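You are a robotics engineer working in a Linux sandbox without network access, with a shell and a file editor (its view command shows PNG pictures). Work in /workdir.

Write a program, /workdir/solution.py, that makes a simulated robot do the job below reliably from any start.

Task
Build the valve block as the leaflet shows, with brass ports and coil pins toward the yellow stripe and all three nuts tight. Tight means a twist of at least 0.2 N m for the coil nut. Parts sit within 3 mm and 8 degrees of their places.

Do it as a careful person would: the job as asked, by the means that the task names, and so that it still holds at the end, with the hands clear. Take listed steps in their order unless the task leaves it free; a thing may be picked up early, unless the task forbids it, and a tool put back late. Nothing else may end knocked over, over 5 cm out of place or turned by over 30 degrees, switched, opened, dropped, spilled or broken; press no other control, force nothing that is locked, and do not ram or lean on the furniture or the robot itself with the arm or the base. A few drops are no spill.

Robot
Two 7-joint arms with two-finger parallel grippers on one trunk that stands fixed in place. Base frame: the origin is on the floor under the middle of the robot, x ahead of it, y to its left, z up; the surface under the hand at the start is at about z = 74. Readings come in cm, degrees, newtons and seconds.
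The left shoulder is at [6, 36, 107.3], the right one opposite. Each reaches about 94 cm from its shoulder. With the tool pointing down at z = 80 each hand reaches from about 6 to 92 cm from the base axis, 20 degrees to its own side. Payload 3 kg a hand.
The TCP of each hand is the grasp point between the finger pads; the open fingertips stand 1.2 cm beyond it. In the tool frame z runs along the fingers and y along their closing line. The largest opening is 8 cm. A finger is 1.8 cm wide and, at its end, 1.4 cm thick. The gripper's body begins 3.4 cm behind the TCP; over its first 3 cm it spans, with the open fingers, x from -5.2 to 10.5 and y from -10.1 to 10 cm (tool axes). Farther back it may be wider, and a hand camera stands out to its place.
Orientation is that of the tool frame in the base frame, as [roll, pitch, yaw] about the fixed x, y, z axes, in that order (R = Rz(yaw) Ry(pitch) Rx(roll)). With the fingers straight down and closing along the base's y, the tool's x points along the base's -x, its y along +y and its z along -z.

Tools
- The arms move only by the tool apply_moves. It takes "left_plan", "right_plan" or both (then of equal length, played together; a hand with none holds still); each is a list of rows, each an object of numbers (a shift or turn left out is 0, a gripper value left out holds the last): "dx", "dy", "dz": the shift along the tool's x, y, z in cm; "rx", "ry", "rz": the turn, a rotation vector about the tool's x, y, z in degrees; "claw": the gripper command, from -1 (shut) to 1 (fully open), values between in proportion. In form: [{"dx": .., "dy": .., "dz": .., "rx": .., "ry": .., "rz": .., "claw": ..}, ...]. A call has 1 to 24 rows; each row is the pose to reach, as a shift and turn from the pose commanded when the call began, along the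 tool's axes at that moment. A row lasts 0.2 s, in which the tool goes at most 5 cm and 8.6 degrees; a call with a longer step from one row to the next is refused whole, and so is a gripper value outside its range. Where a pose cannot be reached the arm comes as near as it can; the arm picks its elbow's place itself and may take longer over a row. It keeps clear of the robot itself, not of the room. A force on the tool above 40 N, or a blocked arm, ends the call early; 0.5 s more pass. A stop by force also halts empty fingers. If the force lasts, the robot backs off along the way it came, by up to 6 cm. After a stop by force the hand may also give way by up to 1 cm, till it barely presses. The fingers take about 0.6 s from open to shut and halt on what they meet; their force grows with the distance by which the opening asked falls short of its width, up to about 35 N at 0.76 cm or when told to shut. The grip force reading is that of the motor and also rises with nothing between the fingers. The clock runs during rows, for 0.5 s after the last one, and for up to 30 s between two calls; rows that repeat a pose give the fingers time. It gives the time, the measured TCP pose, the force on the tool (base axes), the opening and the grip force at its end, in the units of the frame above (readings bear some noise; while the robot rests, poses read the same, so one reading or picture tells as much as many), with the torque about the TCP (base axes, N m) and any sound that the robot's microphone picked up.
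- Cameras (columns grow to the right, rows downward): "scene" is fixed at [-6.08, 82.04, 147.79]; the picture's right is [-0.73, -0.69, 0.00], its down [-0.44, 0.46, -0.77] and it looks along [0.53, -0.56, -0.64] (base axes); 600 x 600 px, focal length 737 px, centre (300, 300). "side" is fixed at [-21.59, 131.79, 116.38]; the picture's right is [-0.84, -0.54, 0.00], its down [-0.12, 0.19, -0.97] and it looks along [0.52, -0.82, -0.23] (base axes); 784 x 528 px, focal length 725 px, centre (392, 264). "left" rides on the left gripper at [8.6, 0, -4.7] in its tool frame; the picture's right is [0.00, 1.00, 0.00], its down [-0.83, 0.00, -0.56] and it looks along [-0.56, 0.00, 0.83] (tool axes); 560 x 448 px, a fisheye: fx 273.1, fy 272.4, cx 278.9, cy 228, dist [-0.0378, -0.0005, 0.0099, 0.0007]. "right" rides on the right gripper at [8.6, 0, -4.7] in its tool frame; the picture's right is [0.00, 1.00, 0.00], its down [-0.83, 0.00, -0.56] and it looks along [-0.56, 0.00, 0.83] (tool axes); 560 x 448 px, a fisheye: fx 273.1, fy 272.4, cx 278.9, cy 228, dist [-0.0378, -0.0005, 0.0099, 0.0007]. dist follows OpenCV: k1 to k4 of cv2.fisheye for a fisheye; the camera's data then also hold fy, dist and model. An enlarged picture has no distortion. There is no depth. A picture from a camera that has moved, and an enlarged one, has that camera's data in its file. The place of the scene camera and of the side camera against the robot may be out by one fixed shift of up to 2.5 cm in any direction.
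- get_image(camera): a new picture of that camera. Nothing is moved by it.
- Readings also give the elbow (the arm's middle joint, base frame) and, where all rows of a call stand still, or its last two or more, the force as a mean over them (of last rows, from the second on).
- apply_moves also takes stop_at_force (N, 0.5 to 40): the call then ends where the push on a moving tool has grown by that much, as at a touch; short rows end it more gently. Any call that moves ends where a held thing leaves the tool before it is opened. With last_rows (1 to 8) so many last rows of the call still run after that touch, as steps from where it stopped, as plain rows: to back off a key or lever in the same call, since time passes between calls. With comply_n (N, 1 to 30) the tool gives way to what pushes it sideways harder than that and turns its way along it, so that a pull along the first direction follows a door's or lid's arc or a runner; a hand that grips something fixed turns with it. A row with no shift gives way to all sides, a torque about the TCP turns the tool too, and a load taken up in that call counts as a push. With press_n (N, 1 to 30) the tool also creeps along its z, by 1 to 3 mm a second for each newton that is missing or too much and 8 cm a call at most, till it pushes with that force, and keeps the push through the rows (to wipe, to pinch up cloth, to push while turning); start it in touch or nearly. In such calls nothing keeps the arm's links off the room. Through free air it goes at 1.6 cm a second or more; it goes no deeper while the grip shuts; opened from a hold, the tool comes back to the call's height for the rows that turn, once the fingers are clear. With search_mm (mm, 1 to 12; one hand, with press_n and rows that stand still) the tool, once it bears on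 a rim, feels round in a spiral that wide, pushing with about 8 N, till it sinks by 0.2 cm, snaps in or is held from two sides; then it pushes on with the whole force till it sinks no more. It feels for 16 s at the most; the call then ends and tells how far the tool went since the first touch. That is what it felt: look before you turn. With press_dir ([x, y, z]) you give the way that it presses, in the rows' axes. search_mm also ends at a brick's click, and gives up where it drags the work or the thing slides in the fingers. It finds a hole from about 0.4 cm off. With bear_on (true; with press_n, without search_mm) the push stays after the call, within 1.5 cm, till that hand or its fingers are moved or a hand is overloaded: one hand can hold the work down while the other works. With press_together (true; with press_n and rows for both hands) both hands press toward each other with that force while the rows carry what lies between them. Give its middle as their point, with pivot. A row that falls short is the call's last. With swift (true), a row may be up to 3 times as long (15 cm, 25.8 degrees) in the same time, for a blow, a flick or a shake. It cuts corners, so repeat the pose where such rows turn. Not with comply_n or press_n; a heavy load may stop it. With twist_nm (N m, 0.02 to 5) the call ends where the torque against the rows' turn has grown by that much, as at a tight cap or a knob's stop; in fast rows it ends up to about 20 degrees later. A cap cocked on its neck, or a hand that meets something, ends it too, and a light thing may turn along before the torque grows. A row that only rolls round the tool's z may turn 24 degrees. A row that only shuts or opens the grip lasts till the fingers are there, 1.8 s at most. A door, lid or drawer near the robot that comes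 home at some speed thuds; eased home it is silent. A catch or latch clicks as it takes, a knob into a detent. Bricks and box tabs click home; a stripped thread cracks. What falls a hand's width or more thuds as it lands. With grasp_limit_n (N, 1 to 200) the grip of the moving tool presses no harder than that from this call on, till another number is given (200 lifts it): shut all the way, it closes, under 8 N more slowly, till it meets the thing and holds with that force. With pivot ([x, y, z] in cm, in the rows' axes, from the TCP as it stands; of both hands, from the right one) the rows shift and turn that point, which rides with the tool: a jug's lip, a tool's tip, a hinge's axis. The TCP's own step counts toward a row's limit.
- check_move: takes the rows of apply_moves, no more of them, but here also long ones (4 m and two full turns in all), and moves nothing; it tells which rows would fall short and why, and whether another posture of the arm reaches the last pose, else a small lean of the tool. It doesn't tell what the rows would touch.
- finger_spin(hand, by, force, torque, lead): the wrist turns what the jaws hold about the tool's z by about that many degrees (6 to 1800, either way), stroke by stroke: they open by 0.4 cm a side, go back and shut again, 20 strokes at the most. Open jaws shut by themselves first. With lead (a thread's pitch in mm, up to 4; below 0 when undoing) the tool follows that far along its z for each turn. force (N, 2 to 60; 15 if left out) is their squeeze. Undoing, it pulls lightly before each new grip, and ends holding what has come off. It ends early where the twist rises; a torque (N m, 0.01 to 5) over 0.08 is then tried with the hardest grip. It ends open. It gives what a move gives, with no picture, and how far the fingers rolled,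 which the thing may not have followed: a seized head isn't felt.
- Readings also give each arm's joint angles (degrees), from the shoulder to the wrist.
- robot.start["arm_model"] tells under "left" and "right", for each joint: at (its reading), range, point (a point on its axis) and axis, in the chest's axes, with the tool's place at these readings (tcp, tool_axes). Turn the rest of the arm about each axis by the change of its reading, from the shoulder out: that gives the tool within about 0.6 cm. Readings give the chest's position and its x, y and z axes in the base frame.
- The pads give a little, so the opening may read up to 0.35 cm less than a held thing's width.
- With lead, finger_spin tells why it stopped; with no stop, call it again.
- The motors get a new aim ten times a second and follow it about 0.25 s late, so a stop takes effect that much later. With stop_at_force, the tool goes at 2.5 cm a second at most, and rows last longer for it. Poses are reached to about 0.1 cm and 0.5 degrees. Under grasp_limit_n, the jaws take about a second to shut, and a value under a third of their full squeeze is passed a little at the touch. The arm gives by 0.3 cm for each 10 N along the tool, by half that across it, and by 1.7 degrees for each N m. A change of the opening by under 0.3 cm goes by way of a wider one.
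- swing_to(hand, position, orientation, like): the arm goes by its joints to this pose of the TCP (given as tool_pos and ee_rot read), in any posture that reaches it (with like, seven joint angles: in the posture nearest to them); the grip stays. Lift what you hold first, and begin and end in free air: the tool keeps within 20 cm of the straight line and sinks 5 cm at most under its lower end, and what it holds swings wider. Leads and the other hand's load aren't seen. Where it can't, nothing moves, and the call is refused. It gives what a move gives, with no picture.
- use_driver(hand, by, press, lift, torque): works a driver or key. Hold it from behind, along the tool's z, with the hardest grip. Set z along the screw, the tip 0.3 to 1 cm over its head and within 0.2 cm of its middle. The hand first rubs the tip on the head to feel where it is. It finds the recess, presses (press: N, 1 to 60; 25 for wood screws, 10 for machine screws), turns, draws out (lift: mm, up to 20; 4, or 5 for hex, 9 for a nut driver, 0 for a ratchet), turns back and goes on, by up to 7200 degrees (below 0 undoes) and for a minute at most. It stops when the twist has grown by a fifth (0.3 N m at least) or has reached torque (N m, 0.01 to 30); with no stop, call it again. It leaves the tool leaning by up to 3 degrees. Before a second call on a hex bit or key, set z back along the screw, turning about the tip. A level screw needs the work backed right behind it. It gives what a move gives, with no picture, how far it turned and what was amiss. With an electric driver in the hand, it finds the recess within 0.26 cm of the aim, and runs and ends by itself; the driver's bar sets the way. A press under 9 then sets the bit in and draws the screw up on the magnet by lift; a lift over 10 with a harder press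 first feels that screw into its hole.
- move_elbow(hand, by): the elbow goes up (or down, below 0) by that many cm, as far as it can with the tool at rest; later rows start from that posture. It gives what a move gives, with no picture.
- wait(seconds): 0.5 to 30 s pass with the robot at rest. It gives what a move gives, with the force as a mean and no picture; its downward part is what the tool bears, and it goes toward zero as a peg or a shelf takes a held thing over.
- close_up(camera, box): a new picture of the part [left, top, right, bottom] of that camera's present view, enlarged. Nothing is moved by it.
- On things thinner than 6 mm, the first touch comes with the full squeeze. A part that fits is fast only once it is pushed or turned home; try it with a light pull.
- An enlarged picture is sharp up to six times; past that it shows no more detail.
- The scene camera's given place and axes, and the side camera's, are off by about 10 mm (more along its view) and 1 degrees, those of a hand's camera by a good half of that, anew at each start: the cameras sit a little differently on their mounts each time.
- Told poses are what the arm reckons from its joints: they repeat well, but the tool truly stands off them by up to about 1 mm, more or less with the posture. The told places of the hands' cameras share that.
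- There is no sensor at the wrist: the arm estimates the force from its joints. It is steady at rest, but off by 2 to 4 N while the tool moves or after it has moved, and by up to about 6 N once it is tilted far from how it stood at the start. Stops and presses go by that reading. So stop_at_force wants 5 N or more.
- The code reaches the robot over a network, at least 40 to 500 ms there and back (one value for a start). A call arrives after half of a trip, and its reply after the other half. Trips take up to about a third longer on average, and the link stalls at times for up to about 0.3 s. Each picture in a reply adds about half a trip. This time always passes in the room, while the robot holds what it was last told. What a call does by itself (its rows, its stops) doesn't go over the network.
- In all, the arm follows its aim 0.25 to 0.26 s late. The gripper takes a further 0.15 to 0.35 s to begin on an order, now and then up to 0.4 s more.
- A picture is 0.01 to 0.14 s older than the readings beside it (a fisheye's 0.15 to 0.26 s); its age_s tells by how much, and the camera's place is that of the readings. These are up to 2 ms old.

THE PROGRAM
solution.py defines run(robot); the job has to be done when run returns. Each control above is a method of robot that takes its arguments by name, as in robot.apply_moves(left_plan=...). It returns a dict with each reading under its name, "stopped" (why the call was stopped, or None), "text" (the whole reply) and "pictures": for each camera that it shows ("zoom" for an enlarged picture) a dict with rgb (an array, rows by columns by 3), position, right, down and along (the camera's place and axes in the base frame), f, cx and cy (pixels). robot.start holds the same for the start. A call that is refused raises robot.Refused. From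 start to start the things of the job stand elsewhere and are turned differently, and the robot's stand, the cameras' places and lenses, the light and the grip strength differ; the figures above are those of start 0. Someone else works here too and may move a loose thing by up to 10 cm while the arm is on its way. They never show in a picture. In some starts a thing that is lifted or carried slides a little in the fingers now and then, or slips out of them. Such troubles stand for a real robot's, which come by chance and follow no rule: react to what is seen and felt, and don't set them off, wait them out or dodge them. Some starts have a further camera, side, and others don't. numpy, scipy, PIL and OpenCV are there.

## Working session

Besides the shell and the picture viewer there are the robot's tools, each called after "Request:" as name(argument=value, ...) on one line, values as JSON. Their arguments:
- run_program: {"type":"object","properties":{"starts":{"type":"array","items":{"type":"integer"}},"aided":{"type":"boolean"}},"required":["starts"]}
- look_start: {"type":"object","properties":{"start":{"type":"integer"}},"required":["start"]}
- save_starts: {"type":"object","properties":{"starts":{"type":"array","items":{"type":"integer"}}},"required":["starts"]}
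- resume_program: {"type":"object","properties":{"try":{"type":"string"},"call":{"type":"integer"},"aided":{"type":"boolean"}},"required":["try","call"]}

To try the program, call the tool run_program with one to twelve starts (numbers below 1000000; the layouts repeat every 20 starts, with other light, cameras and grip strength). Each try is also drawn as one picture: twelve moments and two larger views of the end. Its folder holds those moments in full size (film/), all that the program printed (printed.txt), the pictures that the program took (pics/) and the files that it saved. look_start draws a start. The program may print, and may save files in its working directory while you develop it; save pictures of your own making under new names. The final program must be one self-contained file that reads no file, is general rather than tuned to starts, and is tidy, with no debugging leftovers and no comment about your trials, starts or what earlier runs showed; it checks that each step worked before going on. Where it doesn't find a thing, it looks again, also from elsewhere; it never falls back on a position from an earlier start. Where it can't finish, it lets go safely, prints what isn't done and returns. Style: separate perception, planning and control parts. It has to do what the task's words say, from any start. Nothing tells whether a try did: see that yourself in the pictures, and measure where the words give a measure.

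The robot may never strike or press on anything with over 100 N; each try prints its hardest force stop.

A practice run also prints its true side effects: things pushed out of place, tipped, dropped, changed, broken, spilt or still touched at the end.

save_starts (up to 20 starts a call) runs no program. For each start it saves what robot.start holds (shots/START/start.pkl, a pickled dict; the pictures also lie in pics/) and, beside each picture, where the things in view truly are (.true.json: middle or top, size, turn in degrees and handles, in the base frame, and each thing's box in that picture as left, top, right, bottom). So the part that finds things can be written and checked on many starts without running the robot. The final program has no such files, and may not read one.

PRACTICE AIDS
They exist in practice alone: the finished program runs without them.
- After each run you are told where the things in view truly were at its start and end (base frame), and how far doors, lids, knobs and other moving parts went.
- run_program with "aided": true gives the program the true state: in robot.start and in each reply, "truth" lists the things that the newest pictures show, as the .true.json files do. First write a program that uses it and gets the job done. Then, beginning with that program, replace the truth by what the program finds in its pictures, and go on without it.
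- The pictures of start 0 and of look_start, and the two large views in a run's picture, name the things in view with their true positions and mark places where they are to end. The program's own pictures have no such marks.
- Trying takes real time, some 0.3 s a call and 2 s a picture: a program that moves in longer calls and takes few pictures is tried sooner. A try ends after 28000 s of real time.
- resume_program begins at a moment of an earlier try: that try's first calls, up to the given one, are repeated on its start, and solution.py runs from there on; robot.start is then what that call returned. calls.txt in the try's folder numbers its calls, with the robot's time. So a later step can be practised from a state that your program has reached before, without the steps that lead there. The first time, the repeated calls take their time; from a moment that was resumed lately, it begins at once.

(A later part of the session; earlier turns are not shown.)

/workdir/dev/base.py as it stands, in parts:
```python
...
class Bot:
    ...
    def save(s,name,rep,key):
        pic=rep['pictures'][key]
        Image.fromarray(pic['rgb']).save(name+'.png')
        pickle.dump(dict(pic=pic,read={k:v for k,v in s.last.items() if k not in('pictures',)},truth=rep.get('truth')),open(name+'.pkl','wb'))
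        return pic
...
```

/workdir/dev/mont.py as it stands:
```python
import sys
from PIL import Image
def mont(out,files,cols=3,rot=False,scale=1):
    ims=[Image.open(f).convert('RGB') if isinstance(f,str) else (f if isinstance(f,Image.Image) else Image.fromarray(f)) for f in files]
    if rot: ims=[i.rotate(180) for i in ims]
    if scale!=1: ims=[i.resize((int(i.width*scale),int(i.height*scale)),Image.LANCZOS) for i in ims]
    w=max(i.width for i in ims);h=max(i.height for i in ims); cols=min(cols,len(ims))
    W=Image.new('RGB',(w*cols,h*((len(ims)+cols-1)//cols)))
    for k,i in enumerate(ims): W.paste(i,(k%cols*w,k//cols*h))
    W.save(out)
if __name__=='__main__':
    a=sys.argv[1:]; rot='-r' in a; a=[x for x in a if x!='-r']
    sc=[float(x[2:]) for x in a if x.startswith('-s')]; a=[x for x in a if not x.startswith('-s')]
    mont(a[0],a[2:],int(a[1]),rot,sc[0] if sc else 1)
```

Request:
run_program(starts=[0])

```text
start 0: the program ran to its end; ended at 141 s after 90 calls; force stops 0; side effects: none; picture: runs/003_start0/film.png
truly, at the start (base frame, cm): valve manifold middle [46.7, 7.9, 78.5], turned -176.0 degrees; seal plate middle [45.9, 47.8, 75.6], turned -105.0 degrees; valve body middle [54.1, 37.5, 75.2], turned 178.0 degrees; solenoid coil middle [55.1, 21.7, 75.4], turned -62.0 degrees; seal plate middle [44.3, 41.8, 75.6], turned -105.0 degrees; valve body middle [43.5, 62.4, 75.2], turned 20.0 degrees; solenoid coil middle [65.1, -7.8, 75.4], turned -173.0 degrees; seal plate middle [42.7, 35.8, 75.6], turned -105.0 degrees; valve body middle [33.9, 23.6, 75.2], turned 142.0 degrees; solenoid coil middle [37.9, -7.9, 75.4], turned -131.0 degrees; coil nut middle [50.7, -11.9, 74.7], turned -179.0 degrees; coil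 nut middle [60.3, -25.1, 74.7], turned -169.0 degrees; coil nut middle [59.5, -18.7, 74.7], turned -62.0 degrees; leaflet middle [75.5, 18.6, 87.3], turned -86.0 degrees; seal rest middle [44.3, 41.8, 74.7], turned -105.0 degrees
truly, at the end (base frame, cm): valve manifold middle [46.7, 7.9, 78.5], turned -176.0 degrees; seal plate middle [45.9, 47.8, 75.6], turned -105.0 degrees; valve body middle [54.1, 37.5, 75.2], turned 178.0 degrees; solenoid coil middle [55.1, 21.7, 75.4], turned -62.0 degrees; seal plate middle [44.3, 41.8, 75.6], turned -105.0 degrees; valve body middle [43.5, 62.4, 75.2], turned 20.0 degrees; solenoid coil middle [65.1, -7.8, 75.4], turned -173.0 degrees; seal plate middle [42.7, 35.8, 75.6], turned -105.0 degrees; valve body middle [33.9, 23.6, 75.2], turned 142.0 degrees; solenoid coil middle [37.9, -7.9, 75.4], turned -131.0 degrees; coil nut middle [50.7, -11.9, 74.7], turned -179.0 degrees; coil nut middle [60.3, -25.1, 74.7], turned -169.0 degrees; coil nut middle [59.5, -18.7, 74.7], turned -62.0 degrees; leaflet middle [75.5, 18.6, 87.3], turned -86.0 degrees; seal rest middle [44.3, 41.8, 74.7], turned -105.0 degrees
.97  4.34 88.54] [47.02, 4.31, 88.59] [31.6, 22.9, 13.1, 115.5, -26.2, 68.3, -25.7] [1.2, 0.5, -0.5]
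m7 [46.1  16.74 92.44] [46.15, 16.72, 92.42] [15.0, -4.6, 9.7, 150.1, 18.8, 30.5, -77.2] [-1.6, -0.6, 0.0]
post0 [46.03 16.98 89.73] [46.09, 16.93, 89.71] [16.9, -0.2, 5.3, 150.4, 61.8, 30.3, -118.4] [-3.2, 0.0, -0.2]
post1 [46.34 12.49 89.55] [46.42, 12.47, 89.61] [19.8, 2.8, 8.3, 147.2, 63.7, 27.4, -114.8] [-3.3, 0.2, -0.9]
plate0 [48.54 40.69 83.06] [48.57, 40.7, 83.11] [-13.3, 22.2, 10.7, 126.7, -14.8, 65.1, -6.8] [0.8, 0.0, 0.8]
plate1 [44.44 41.79 83.44] [44.5, 41.75, 83.45] [-21.1, 4.4, 12.0, 157.9, -3.0, 18.0, -21.5] [-1.0, 0.7, 0.0]
plate2 [44.58 42.75 85.09] [44.65, 42.73, 85.13] [-25.8, 1.3, 15.7, 157.7, -0.8, 21.0, -114.3] [-2.1, -0.5, -0.1]
body0 [36.58 27.07 82.76] [36.6, 27.04, 82.79] [-22.9, 5.4, 28.0, 156.5, 37.7, 45.3, 24.4] [-1.7, -0.2, 0.1]
body1 [33.96 23.72 83.14] [34.02, 23.72, 83.14] [-20.1, -7.3, 51.3, 171.8, 24.4, 13.9, 59.1] [-0.8, -0.3, -1.0]
body2 [33.13 24.23 84.79] [33.16, 24.17, 84.79] [-4.9, -13.0, 36.8, 173.8, 25.9, 18.1, -31.5] [-0.9, 0.7, -0.5]
coil0 [58.95 23.78 82.86] [58.98, 23.77, 82.86] [-16.1, 38.2, 25.6, 105.1, 4.3, 67.9, 33.9] [-1.4, -1.2, -0.2]
coil1 [55.21 21.78 83.24] [55.23, 21.71, 83.23] [-5.0, 19.9, 19.7, 134.5, -14.7, 27.3, 54.7] [-0.1, 0.3, -0.4]
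coil2 [54.66 22.59 84.89] [54.76, 22.56, 84.91] [-24.4, 19.9, 37.5, 135.5, -24.1, 30.5, -29.5] [-1.5, -1.1, -0.1]
nut0 [ 55.13 -11.89  80.3 ] [55.05, -11.93, 80.29] [17.7, 40.2, 5.0, 99.7, 9.6, 72.1, 16.9] [-0.5, -0.9, 2.3]
nut1 [ 57.   -18.69  82.29] [57.0, -18.72, 82.3] [37.7, 23.6, -19.1, 140.1, -12.1, -1.2, 33.7] [-0.6, 1.0, -0.7]
coil3 [37.11 -8.79 83.01] [37.14, -8.86, 83.05] [17.5, 8.5, 19.5, 159.0, -14.1, 3.3, 1.7] [2.7, -1.6, 0.5]
stopped stopped in row 12 (right hand): the arm was blocked (forearm on something outside); the commanded pose is now the measured one
hand0 [ 41.99 -14.7  112.2 ] [42.0, -16.51, 109.18] [32.2, -35.7, -12.2, 156.9, 39.1, 41.8, -70.8] [0.7, -0.7, 0.0]
stopped stopped in row 2 (right hand): the arm was blocked (forearm on something outside); the commanded pose is now the measured one
hand1 [ 41.99 -14.7  112.2 ] [42.02, -16.56, 109.22] [29.2, -35.2, -9.6, 156.6, 41.7, 43.2, -73.9] [0.2, -0.4, 0.3]
hand2 [ 41.99  -3.75 107.08] [41.93, -3.74, 107.09] [48.8, -19.4, -14.2, 147.7, 65.2, 38.6, -104.9] [-0.3, -1.6, -0.2]
hand3 [ 41.99  -8.73 107.59] [41.97, -8.73, 107.58] [44.3, -24.9, -17.0, 151.4, 59.2, 42.8, -104.7] [-0.3, -0.7, 0.3]
```

```bash
cd /workdir/runs/003_start0; python3 ../../dev/mont.py -r -s0.8 ../../view/a.png 4 post0.png post1.png plate0.png plate1.png body0.png body1.png body2.png coil0.png coil2.png coil3.png nut0.png nut1.png;  python3 ../../dev/mont.py -r -s0.8 ../../view/b.png 4 hand0.png hand1.png hand2.png hand3.png
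```

```text
(no output)
```

View /workdir/view/a.png

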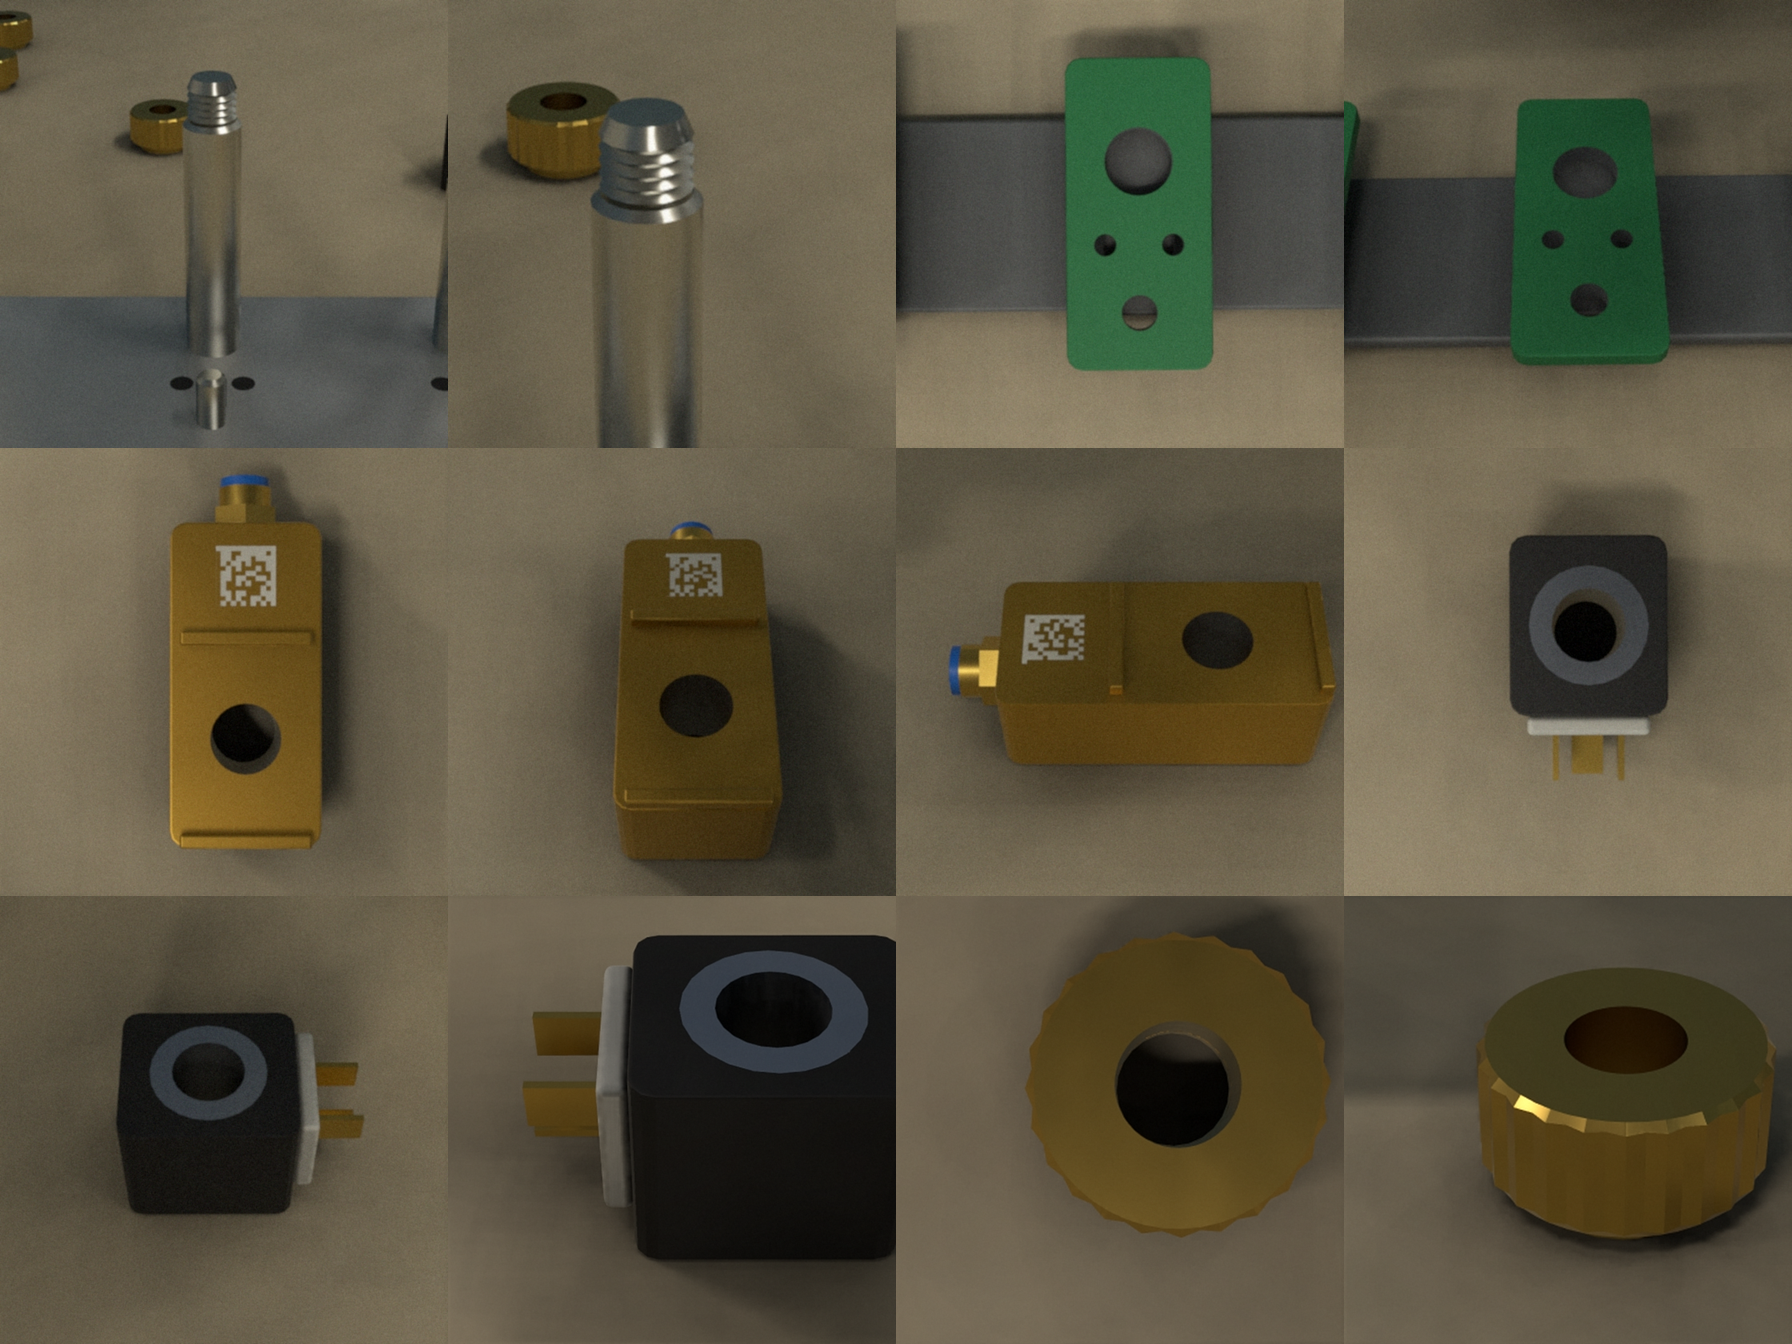

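View /workdir/view/b.png

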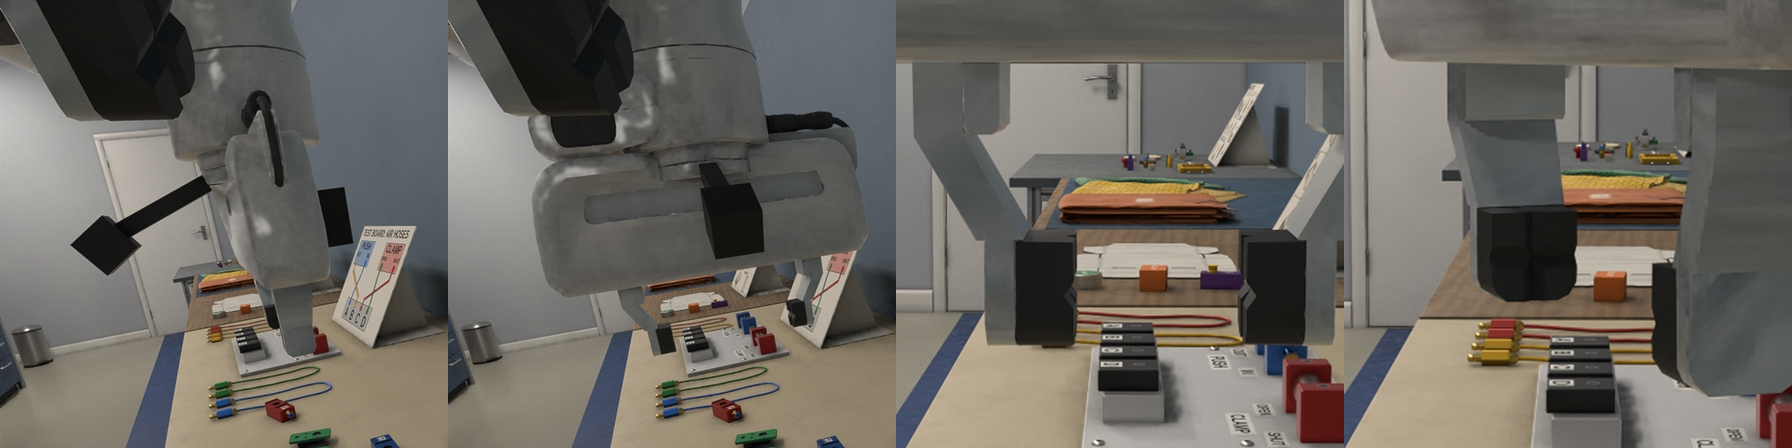

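View /workdir/runs/003_start0/film.png

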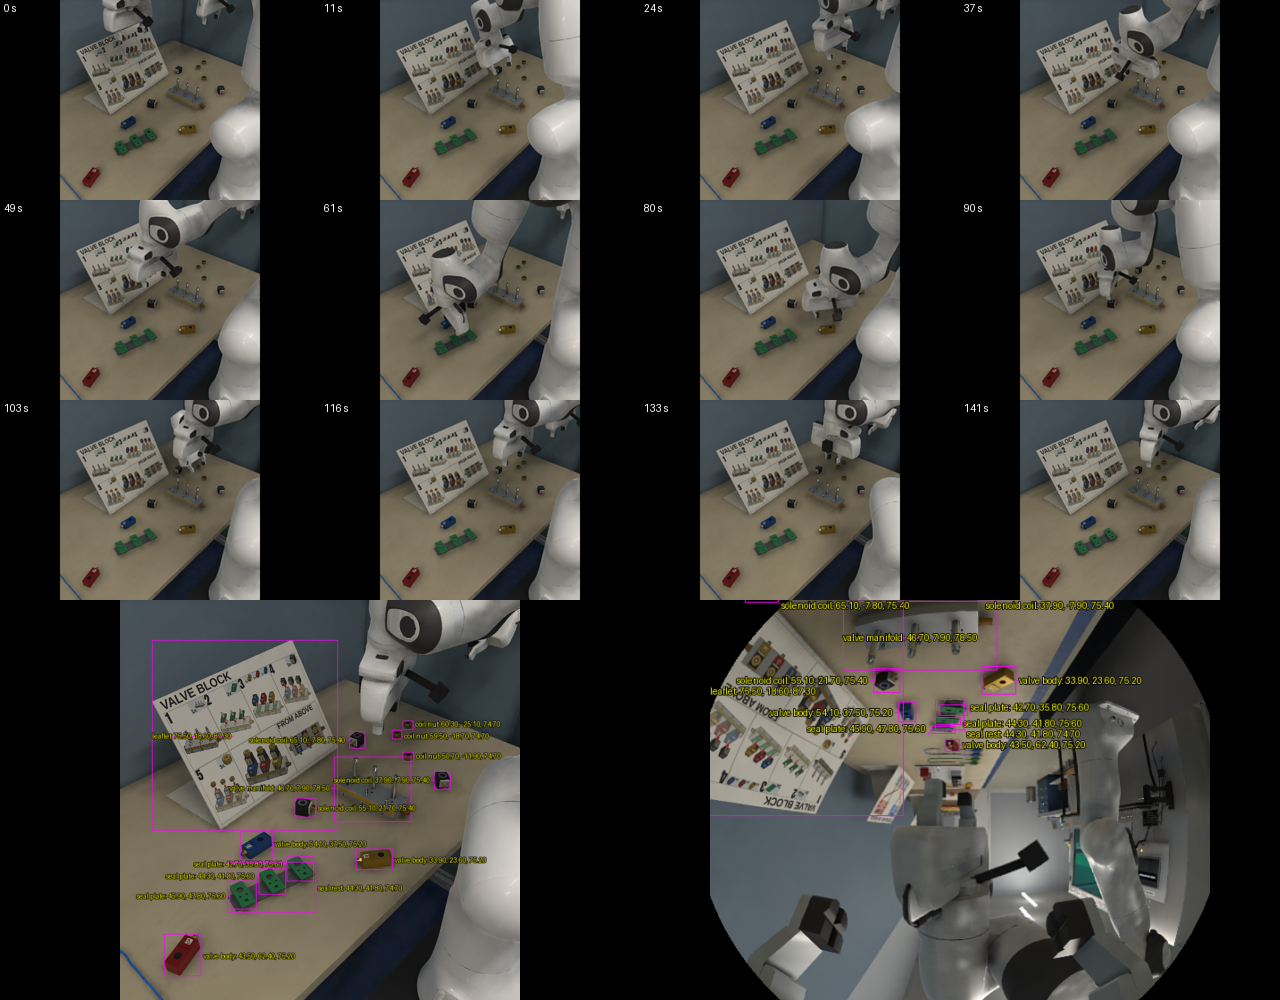

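```bash
cd /workdir; cat > dev/kin.py <<'E'
import numpy as np, pickle
from scipy.spatial.transform import Rotation as Rot
def fk(start,h,q):
    m=start['arm_model'][h]; R=np.eye(3); t=np.zeros(3); pts=[]
    for i in range(7):
        p=np.array(m['point'][i]); a=np.array(m['axis'][i]); pts.append(R@p+t)
        Ri=Rot.from_rotvec(a*np.radians(q[i]-m['at'][i])).as_matrix()
        t=t+R@(p-Ri@p); R=R@Ri
    c=np.array(start['chest position'])
    return np.array(pts)+c, R@m['tcp']+t+c, R@np.array(m['tool_axes']).T
if __name__=='__main__':
    np.set_printoptions(precision=2,suppress=True)
    s=pickle.load(open('shots/0/start.pkl','rb'))
    for q in ([32.2, -35.7, -12.2, 156.9, 39.1, 41.8, -70.8],[29.2, -35.2, -9.6, 156.6, 41.7, 43.2, -73.9],[44.3, -24.9, -17.0, 151.4, 59.2, 42.8, -104.7]):
        print(*fk(s,'right',q),sep='\n')
E
python3 dev/kin.py
cat > dev/cal0.py <<'E'
import numpy as np,pickle,cv2,sys
from scipy.spatial.transform import Rotation as Rot
from scipy.optimize import least_squares
np.set_printoptions(precision=3,suppress=True,linewidth=150)
D='runs/003_start0/'
def load(n): return pickle.load(open(D+n+'.pkl','rb'))['pic']
def camRC(p,e):
    R=np.c_[p['right'],p['down'],p['along']]; U,_,V=np.linalg.svd(R); R=U@V
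    return R@Rot.from_rotvec(e[3:6]).as_matrix(), p['position']+R@e[:3]
def proj(p,X,e):
    R,C=camRC(p,e); Y=(np.atleast_2d(X)-C)@R
    return Y[:,:2]/Y[:,2:]*p['f']+[p['cx'],p['cy']]
def back(p,u,z,e):
    R,C=camRC(p,e); u=np.atleast_2d(u); d=np.c_[(u-[p['cx'],p['cy']])/p['f'],np.ones(len(u))]@R.T
    return C+d*((z-C[2])/d[:,2])[:,None]
def dots(p):
    g=cv2.GaussianBlur(p['rgb'].astype(np.float32).mean(2),(0,0),1)
    bg=cv2.medianBlur(g.astype(np.uint8),41).astype(np.float32)
    m=(g<0.55*bg).astype(np.uint8); n,l,st,c=cv2.connectedComponentsWithStats(m); out=[]
    for i in range(1,n):
        if st[i,4]<15: continue
        yy,xx=np.nonzero(l==i); W=back(p,np.c_[xx,yy],77,np.zeros(6)); ev=np.sqrt(np.linalg.eigvalsh(np.cov(W[:,:2].T)))*2
        if .16<ev[0] and ev[1]<.25: out.append((c[i],W.mean(0),ev))
    return out
def model(g): return np.array([[sx*g[0]+dx*g[1],0,0] for sx in(-1,0,1) for dx in(-1,1)])
def world(m,X): return X@Rot.from_euler('z',m[3],degrees=True).as_matrix().T+m[:3]
if __name__=='__main__':
    obs=[]
    for i in range(8):
        p=load(f'm{i}'); d=dots(p); W=np.array([x[1] for x in d]); print(i,W[:,:2].ravel(),np.mean([x[2] for x in d],0))
        X=world(np.array([46.9,8.35,77,-176]),model([5.6,.65])); 
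        best=None
        for w in W:
            for x in X:
                s=w-x
                if np.linalg.norm(s)>1.1: continue
                dd=np.linalg.norm(W[:,None]-(X+s)[None],axis=2); k=(dd.min(1)<.3).sum()
                if best is None or k>best[0]: best=(k,dd)
        for j in range(len(W)):
            if best[1][j].min()<.3: obs.append((p,best[1][j].argmin(),d[j][0],i))
    def res(v):
        X=world(v[6:10],model(v[10:12]))
        return np.concatenate([(proj(p,X[k],v[:6])[0]-u)/p['f']*np.linalg.norm(X[k]-p['position']) for p,k,u,i in obs])
    r=least_squares(res,np.r_[np.zeros(6),46.9,8.3,77,-176,5.6,.65]); print(r.x,np.degrees(r.x[3:6]),len(obs),r.fun.std())
    print(np.sqrt(np.diag(np.linalg.inv(r.jac.T@r.jac)))*r.fun.std())
    for i in range(8): print(i,r.fun.reshape(-1,2)[[o[3]==i for o in obs]].T.ravel())
    np.save('dev/cal0.npy',r.x)
E
python3 dev/cal0.py
```

```text
[[  6.   -35.99 107.29]
 [  6.   -35.99 107.29]
 [ -9.6  -45.82 132.96]
 [ -3.13 -43.8  137.66]
 [ 30.48 -28.29 124.53]
 [ 30.48 -28.29 124.53]
 [ 40.65 -22.72 116.95]]
[ 42.02 -16.54 109.2 ]
[[-0.36 -0.92  0.14]
 [-0.7   0.37  0.62]
 [-0.62  0.13 -0.77]]
[[  6.   -35.99 107.29]
 [  6.   -35.99 107.29]
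 [ -9.9  -44.88 133.12]
 [ -3.42 -42.83 137.81]
 [ 30.57 -28.2  124.65]
 [ 30.57 -28.2  124.65]
 [ 40.68 -22.78 116.89]]
[ 42.01 -16.56 109.18]
[[-0.35 -0.93  0.13]
 [-0.7   0.35  0.62]
 [-0.63  0.12 -0.77]]
[[  6.   -35.99 107.29]
 [  6.   -35.99 107.29]
 [ -3.52 -45.28 135.96]
 [  3.29 -42.01 139.28]
 [ 33.4  -23.09 122.6 ]
 [ 33.4  -23.09 122.6 ]
 [ 41.94 -16.37 114.  ]]
[ 41.97  -8.73 107.55]
[[ 0.   -1.    0.  ]
 [-0.65  0.    0.76]
 [-0.76 -0.   -0.65]]
0 [41.223  7.718 42.475  7.797 46.55   8.058 47.804  8.139 51.865  8.397 53.122  8.473] [0.213 0.22 ]
1 [41.371  7.716 42.631  7.794 46.662  8.054 47.913  8.139 51.953  8.402 53.204  8.482] [0.208 0.215]
2 [41.586  7.915 46.913  8.255 52.234  8.594 53.486  8.684] [0.203 0.215]
3 [52.256  8.936 40.302  7.718 42.909  8.333] [0.203 0.208]
4 [41.225  7.67  42.488  7.754 46.577  8.02  47.838  8.101 51.924  8.364 53.177  8.44 ] [0.21 0.22]
5 [40.904  7.882 42.162  7.96  46.23   8.24  47.483  8.322 51.545  8.595 52.791  8.669] [0.213 0.221]
6 [40.875  8.002 42.128  8.085 46.158  8.348 47.405  8.428 51.436  8.689 52.681  8.768] [0.207 0.212]
7 [40.832  8.08  42.102  8.168 46.171  8.441 47.428  8.527 51.494  8.8   52.752  8.875] [0.207 0.215]
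[  -0.224    0.512    1.219    0.038    0.011   -0.076   46.762    8.25    76.204 -171.722    5.148    0.545] [ 2.162  0.656 -4.367] 34 0.17977739585844202
[0.233 0.222 1.333 0.009 0.009 0.045 0.051 0.058 0.145 2.686 0.275 0.041]
0 [ 0.05   0.052  0.1    0.104  0.159 -0.218 -0.334 -0.184 -0.272 -0.076]
1 [ 0.143  0.137  0.156  0.146  0.172 -0.089 -0.266 -0.181 -0.322 -0.183]
2 [-0.525 -0.395 -0.276  0.255  0.232  0.216]
3 [-0.298 -0.237]
4 [ 0.068  0.059  0.074  0.071  0.094  0.097  0.205  0.045  0.105 -0.027  0.089 -0.015]
5 [ 0.081 -0.08  -0.042 -0.167 -0.056 -0.035 -0.088  0.01  -0.024  0.097]
6 [ 0.128 -0.023  0.089  0.357  0.349  0.33 ]
7 [ 0.204  0.01   0.022 -0.132 -0.043 -0.179 -0.071 -0.047  0.031  0.053  0.134  0.149]
```

```bash
cd /workdir; sed -i 's/\[5.6,.65\]/[5.3,.63]/; s/5.6,.65\]/5.3,.63]/' dev/cal0.py; sed -i 's/for i in range(8):\s*$/for i in (0,1,2,4,5,6,7):/' dev/cal0.py; python3 dev/cal0.py | tail -10
```

```text
[   0.371   -0.196   -0.661   -0.004    0.002   -0.      47.208    8.52    76.868 -176.254    5.495    0.649] [-0.247  0.113 -0.003] 40 0.012840681292068674
[0.017 0.018 0.089 0.001 0.001 0.003 0.004 0.005 0.01  0.165 0.019 0.003]
0 [-0.017 -0.015 -0.014 -0.013 -0.01  -0.005  0.012  0.019  0.01   0.013  0.009  0.007]
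1 [-0.006 -0.002  0.003 -0.001 -0.001  0.001 -0.018 -0.025 -0.011 -0.011 -0.016 -0.019]
2 [-0.01  -0.009 -0.009 -0.02   0.009  0.007  0.008  0.003]
3 []
4 [ 0.021  0.019  0.017  0.019  0.02   0.027  0.003  0.006 -0.     0.002 -0.006  0.001]
5 [-0.009 -0.005 -0.01  -0.005 -0.007  0.006 -0.014 -0.018 -0.01  -0.009 -0.007 -0.01 ]
6 [0.023 0.018 0.019 0.019 0.016 0.018 0.017 0.017 0.016 0.015 0.013 0.011]
7 [-0.006 -0.015 -0.015 -0.013 -0.015 -0.014 -0.012 -0.008 -0.004 -0.001  0.005 -0.001]
```

```bash
cd /workdir; cat > dev/meas.py <<'E'
from cal0 import *
from mont import mont
v=np.load('dev/cal0.npy'); e=v[:6]
def ortho(n,O,ax,ay,xr,yr,ppc=100,e=e):
    p=load(n); xs=np.arange(xr[0],xr[1],1/ppc); ys=np.arange(yr[1],yr[0],-1/ppc); X,Y=np.meshgrid(xs,ys)
    P=np.array(O)+X.reshape(-1,1)*ax+Y.reshape(-1,1)*ay; u=proj(p,P,e).astype(np.float32).reshape(*X.shape,2)
    im=cv2.remap(p['rgb'],u[...,0],u[...,1],cv2.INTER_CUBIC); im=np.clip(im*1.6,0,255).astype(np.uint8)
    ov=im.copy()
    for x in np.arange(np.ceil(xr[0]*2)/2,xr[1],.5):
        c=int(round((x-xr[0])*ppc)); cv2.line(ov,(c,0),(c,im.shape[0]),(255,255,255),1); cv2.putText(ov,f'{x:g}',(c+1,10),0,.35,(255,255,0))
    for y in np.arange(np.ceil(yr[0]*2)/2,yr[1],.5):
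        c=int(round((yr[1]-y)*ppc)); cv2.line(ov,(0,c),(im.shape[1],c),(255,255,255),1); cv2.putText(ov,f'{y:g}',(0,c-1),0,.35,(255,255,0))
    return cv2.addWeighted(im,.55,ov,.45,0)
def axes(y): y=np.radians(y); return np.array([np.cos(y),np.sin(y),0]),np.array([-np.sin(y),np.cos(y),0])
Z=np.array([0,0,1.])
if __name__=='__main__':
    ax,ay=axes(v[9]); O=v[6:9]
    a=ortho('m6',O,ax,ay,(-10,11),(-3.5,4.2),85)
    b=ortho('m1',O,ax,ay,(-10,11),(-3.5,4.2),85)
    mont('view/a.png',[a,b],1)
    ims=[ortho('post0',O+ay*1.6,ax,Z,(-1.5,1.5),(-.5,7),130),ortho('post1',O+ay*1.6,ax,Z,(-1,1),(4,7),260),ortho('post0',O-ay*1.3,ax,Z,(-1,1),(-.5,2),260)]
    mont('view/b.png',ims,3)
E
PYTHONPATH=dev python3 dev/meas.py
```

```text
Traceback (most recent call last):
  File "/workdir/dev/meas.py", line 1, in <module>
    from cal0 import *
  File "/workdir/dev/cal0.py", line 1, in <module>
    import numpy as np,pickle,cv2,sys
ModuleNotFoundError: No module named 'cv2'
```

View /workdir/view/a.png

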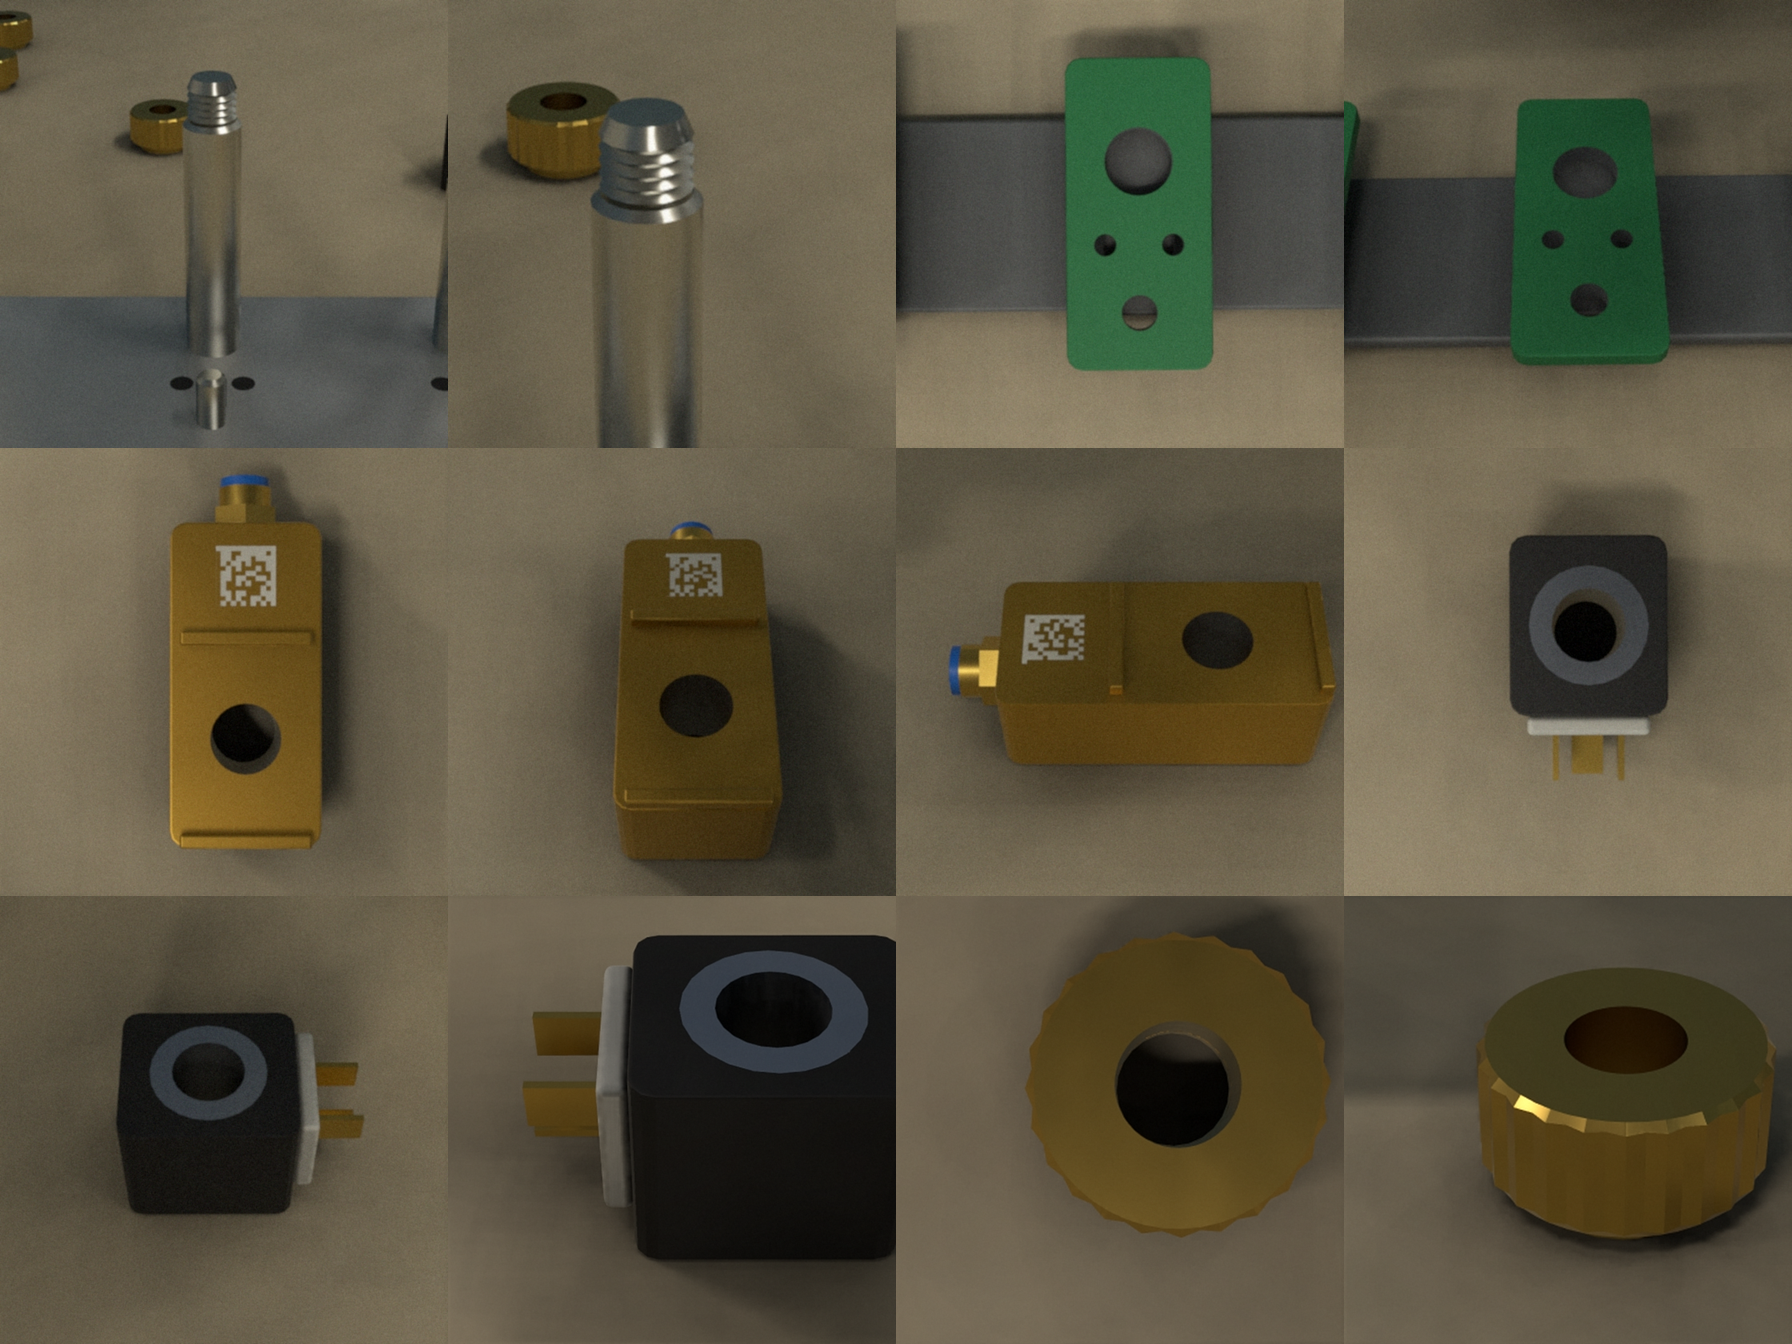

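View /workdir/view/b.png

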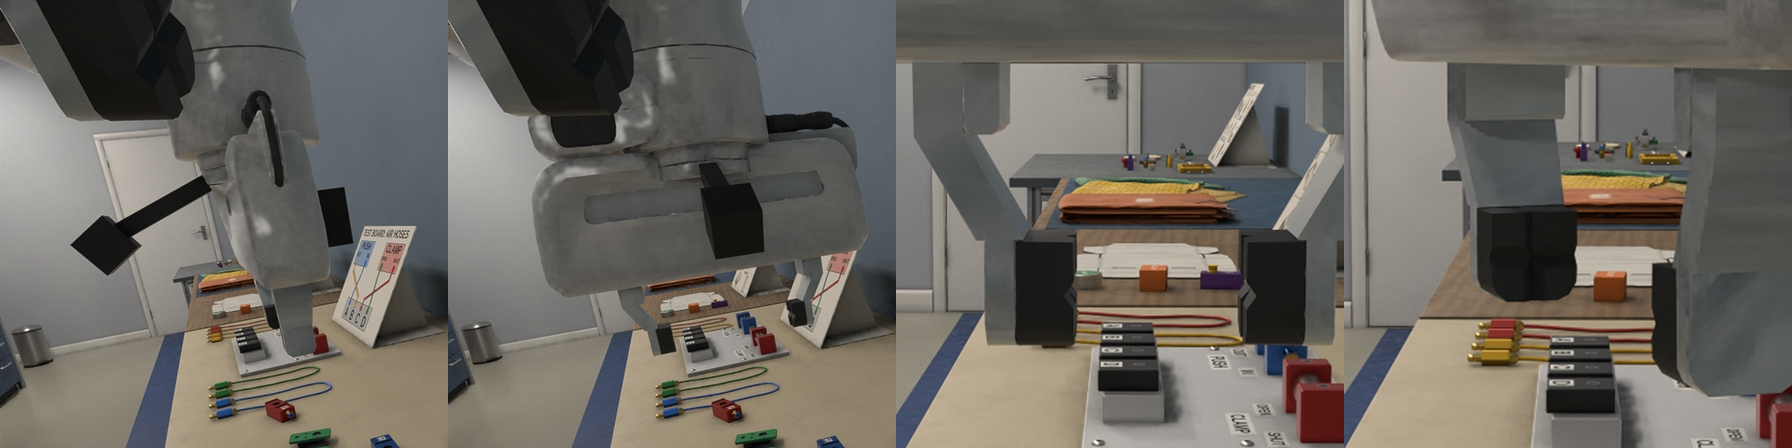

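```bash
cd /workdir; python3 dev/meas.py && echo ok
```

```text
ok
```

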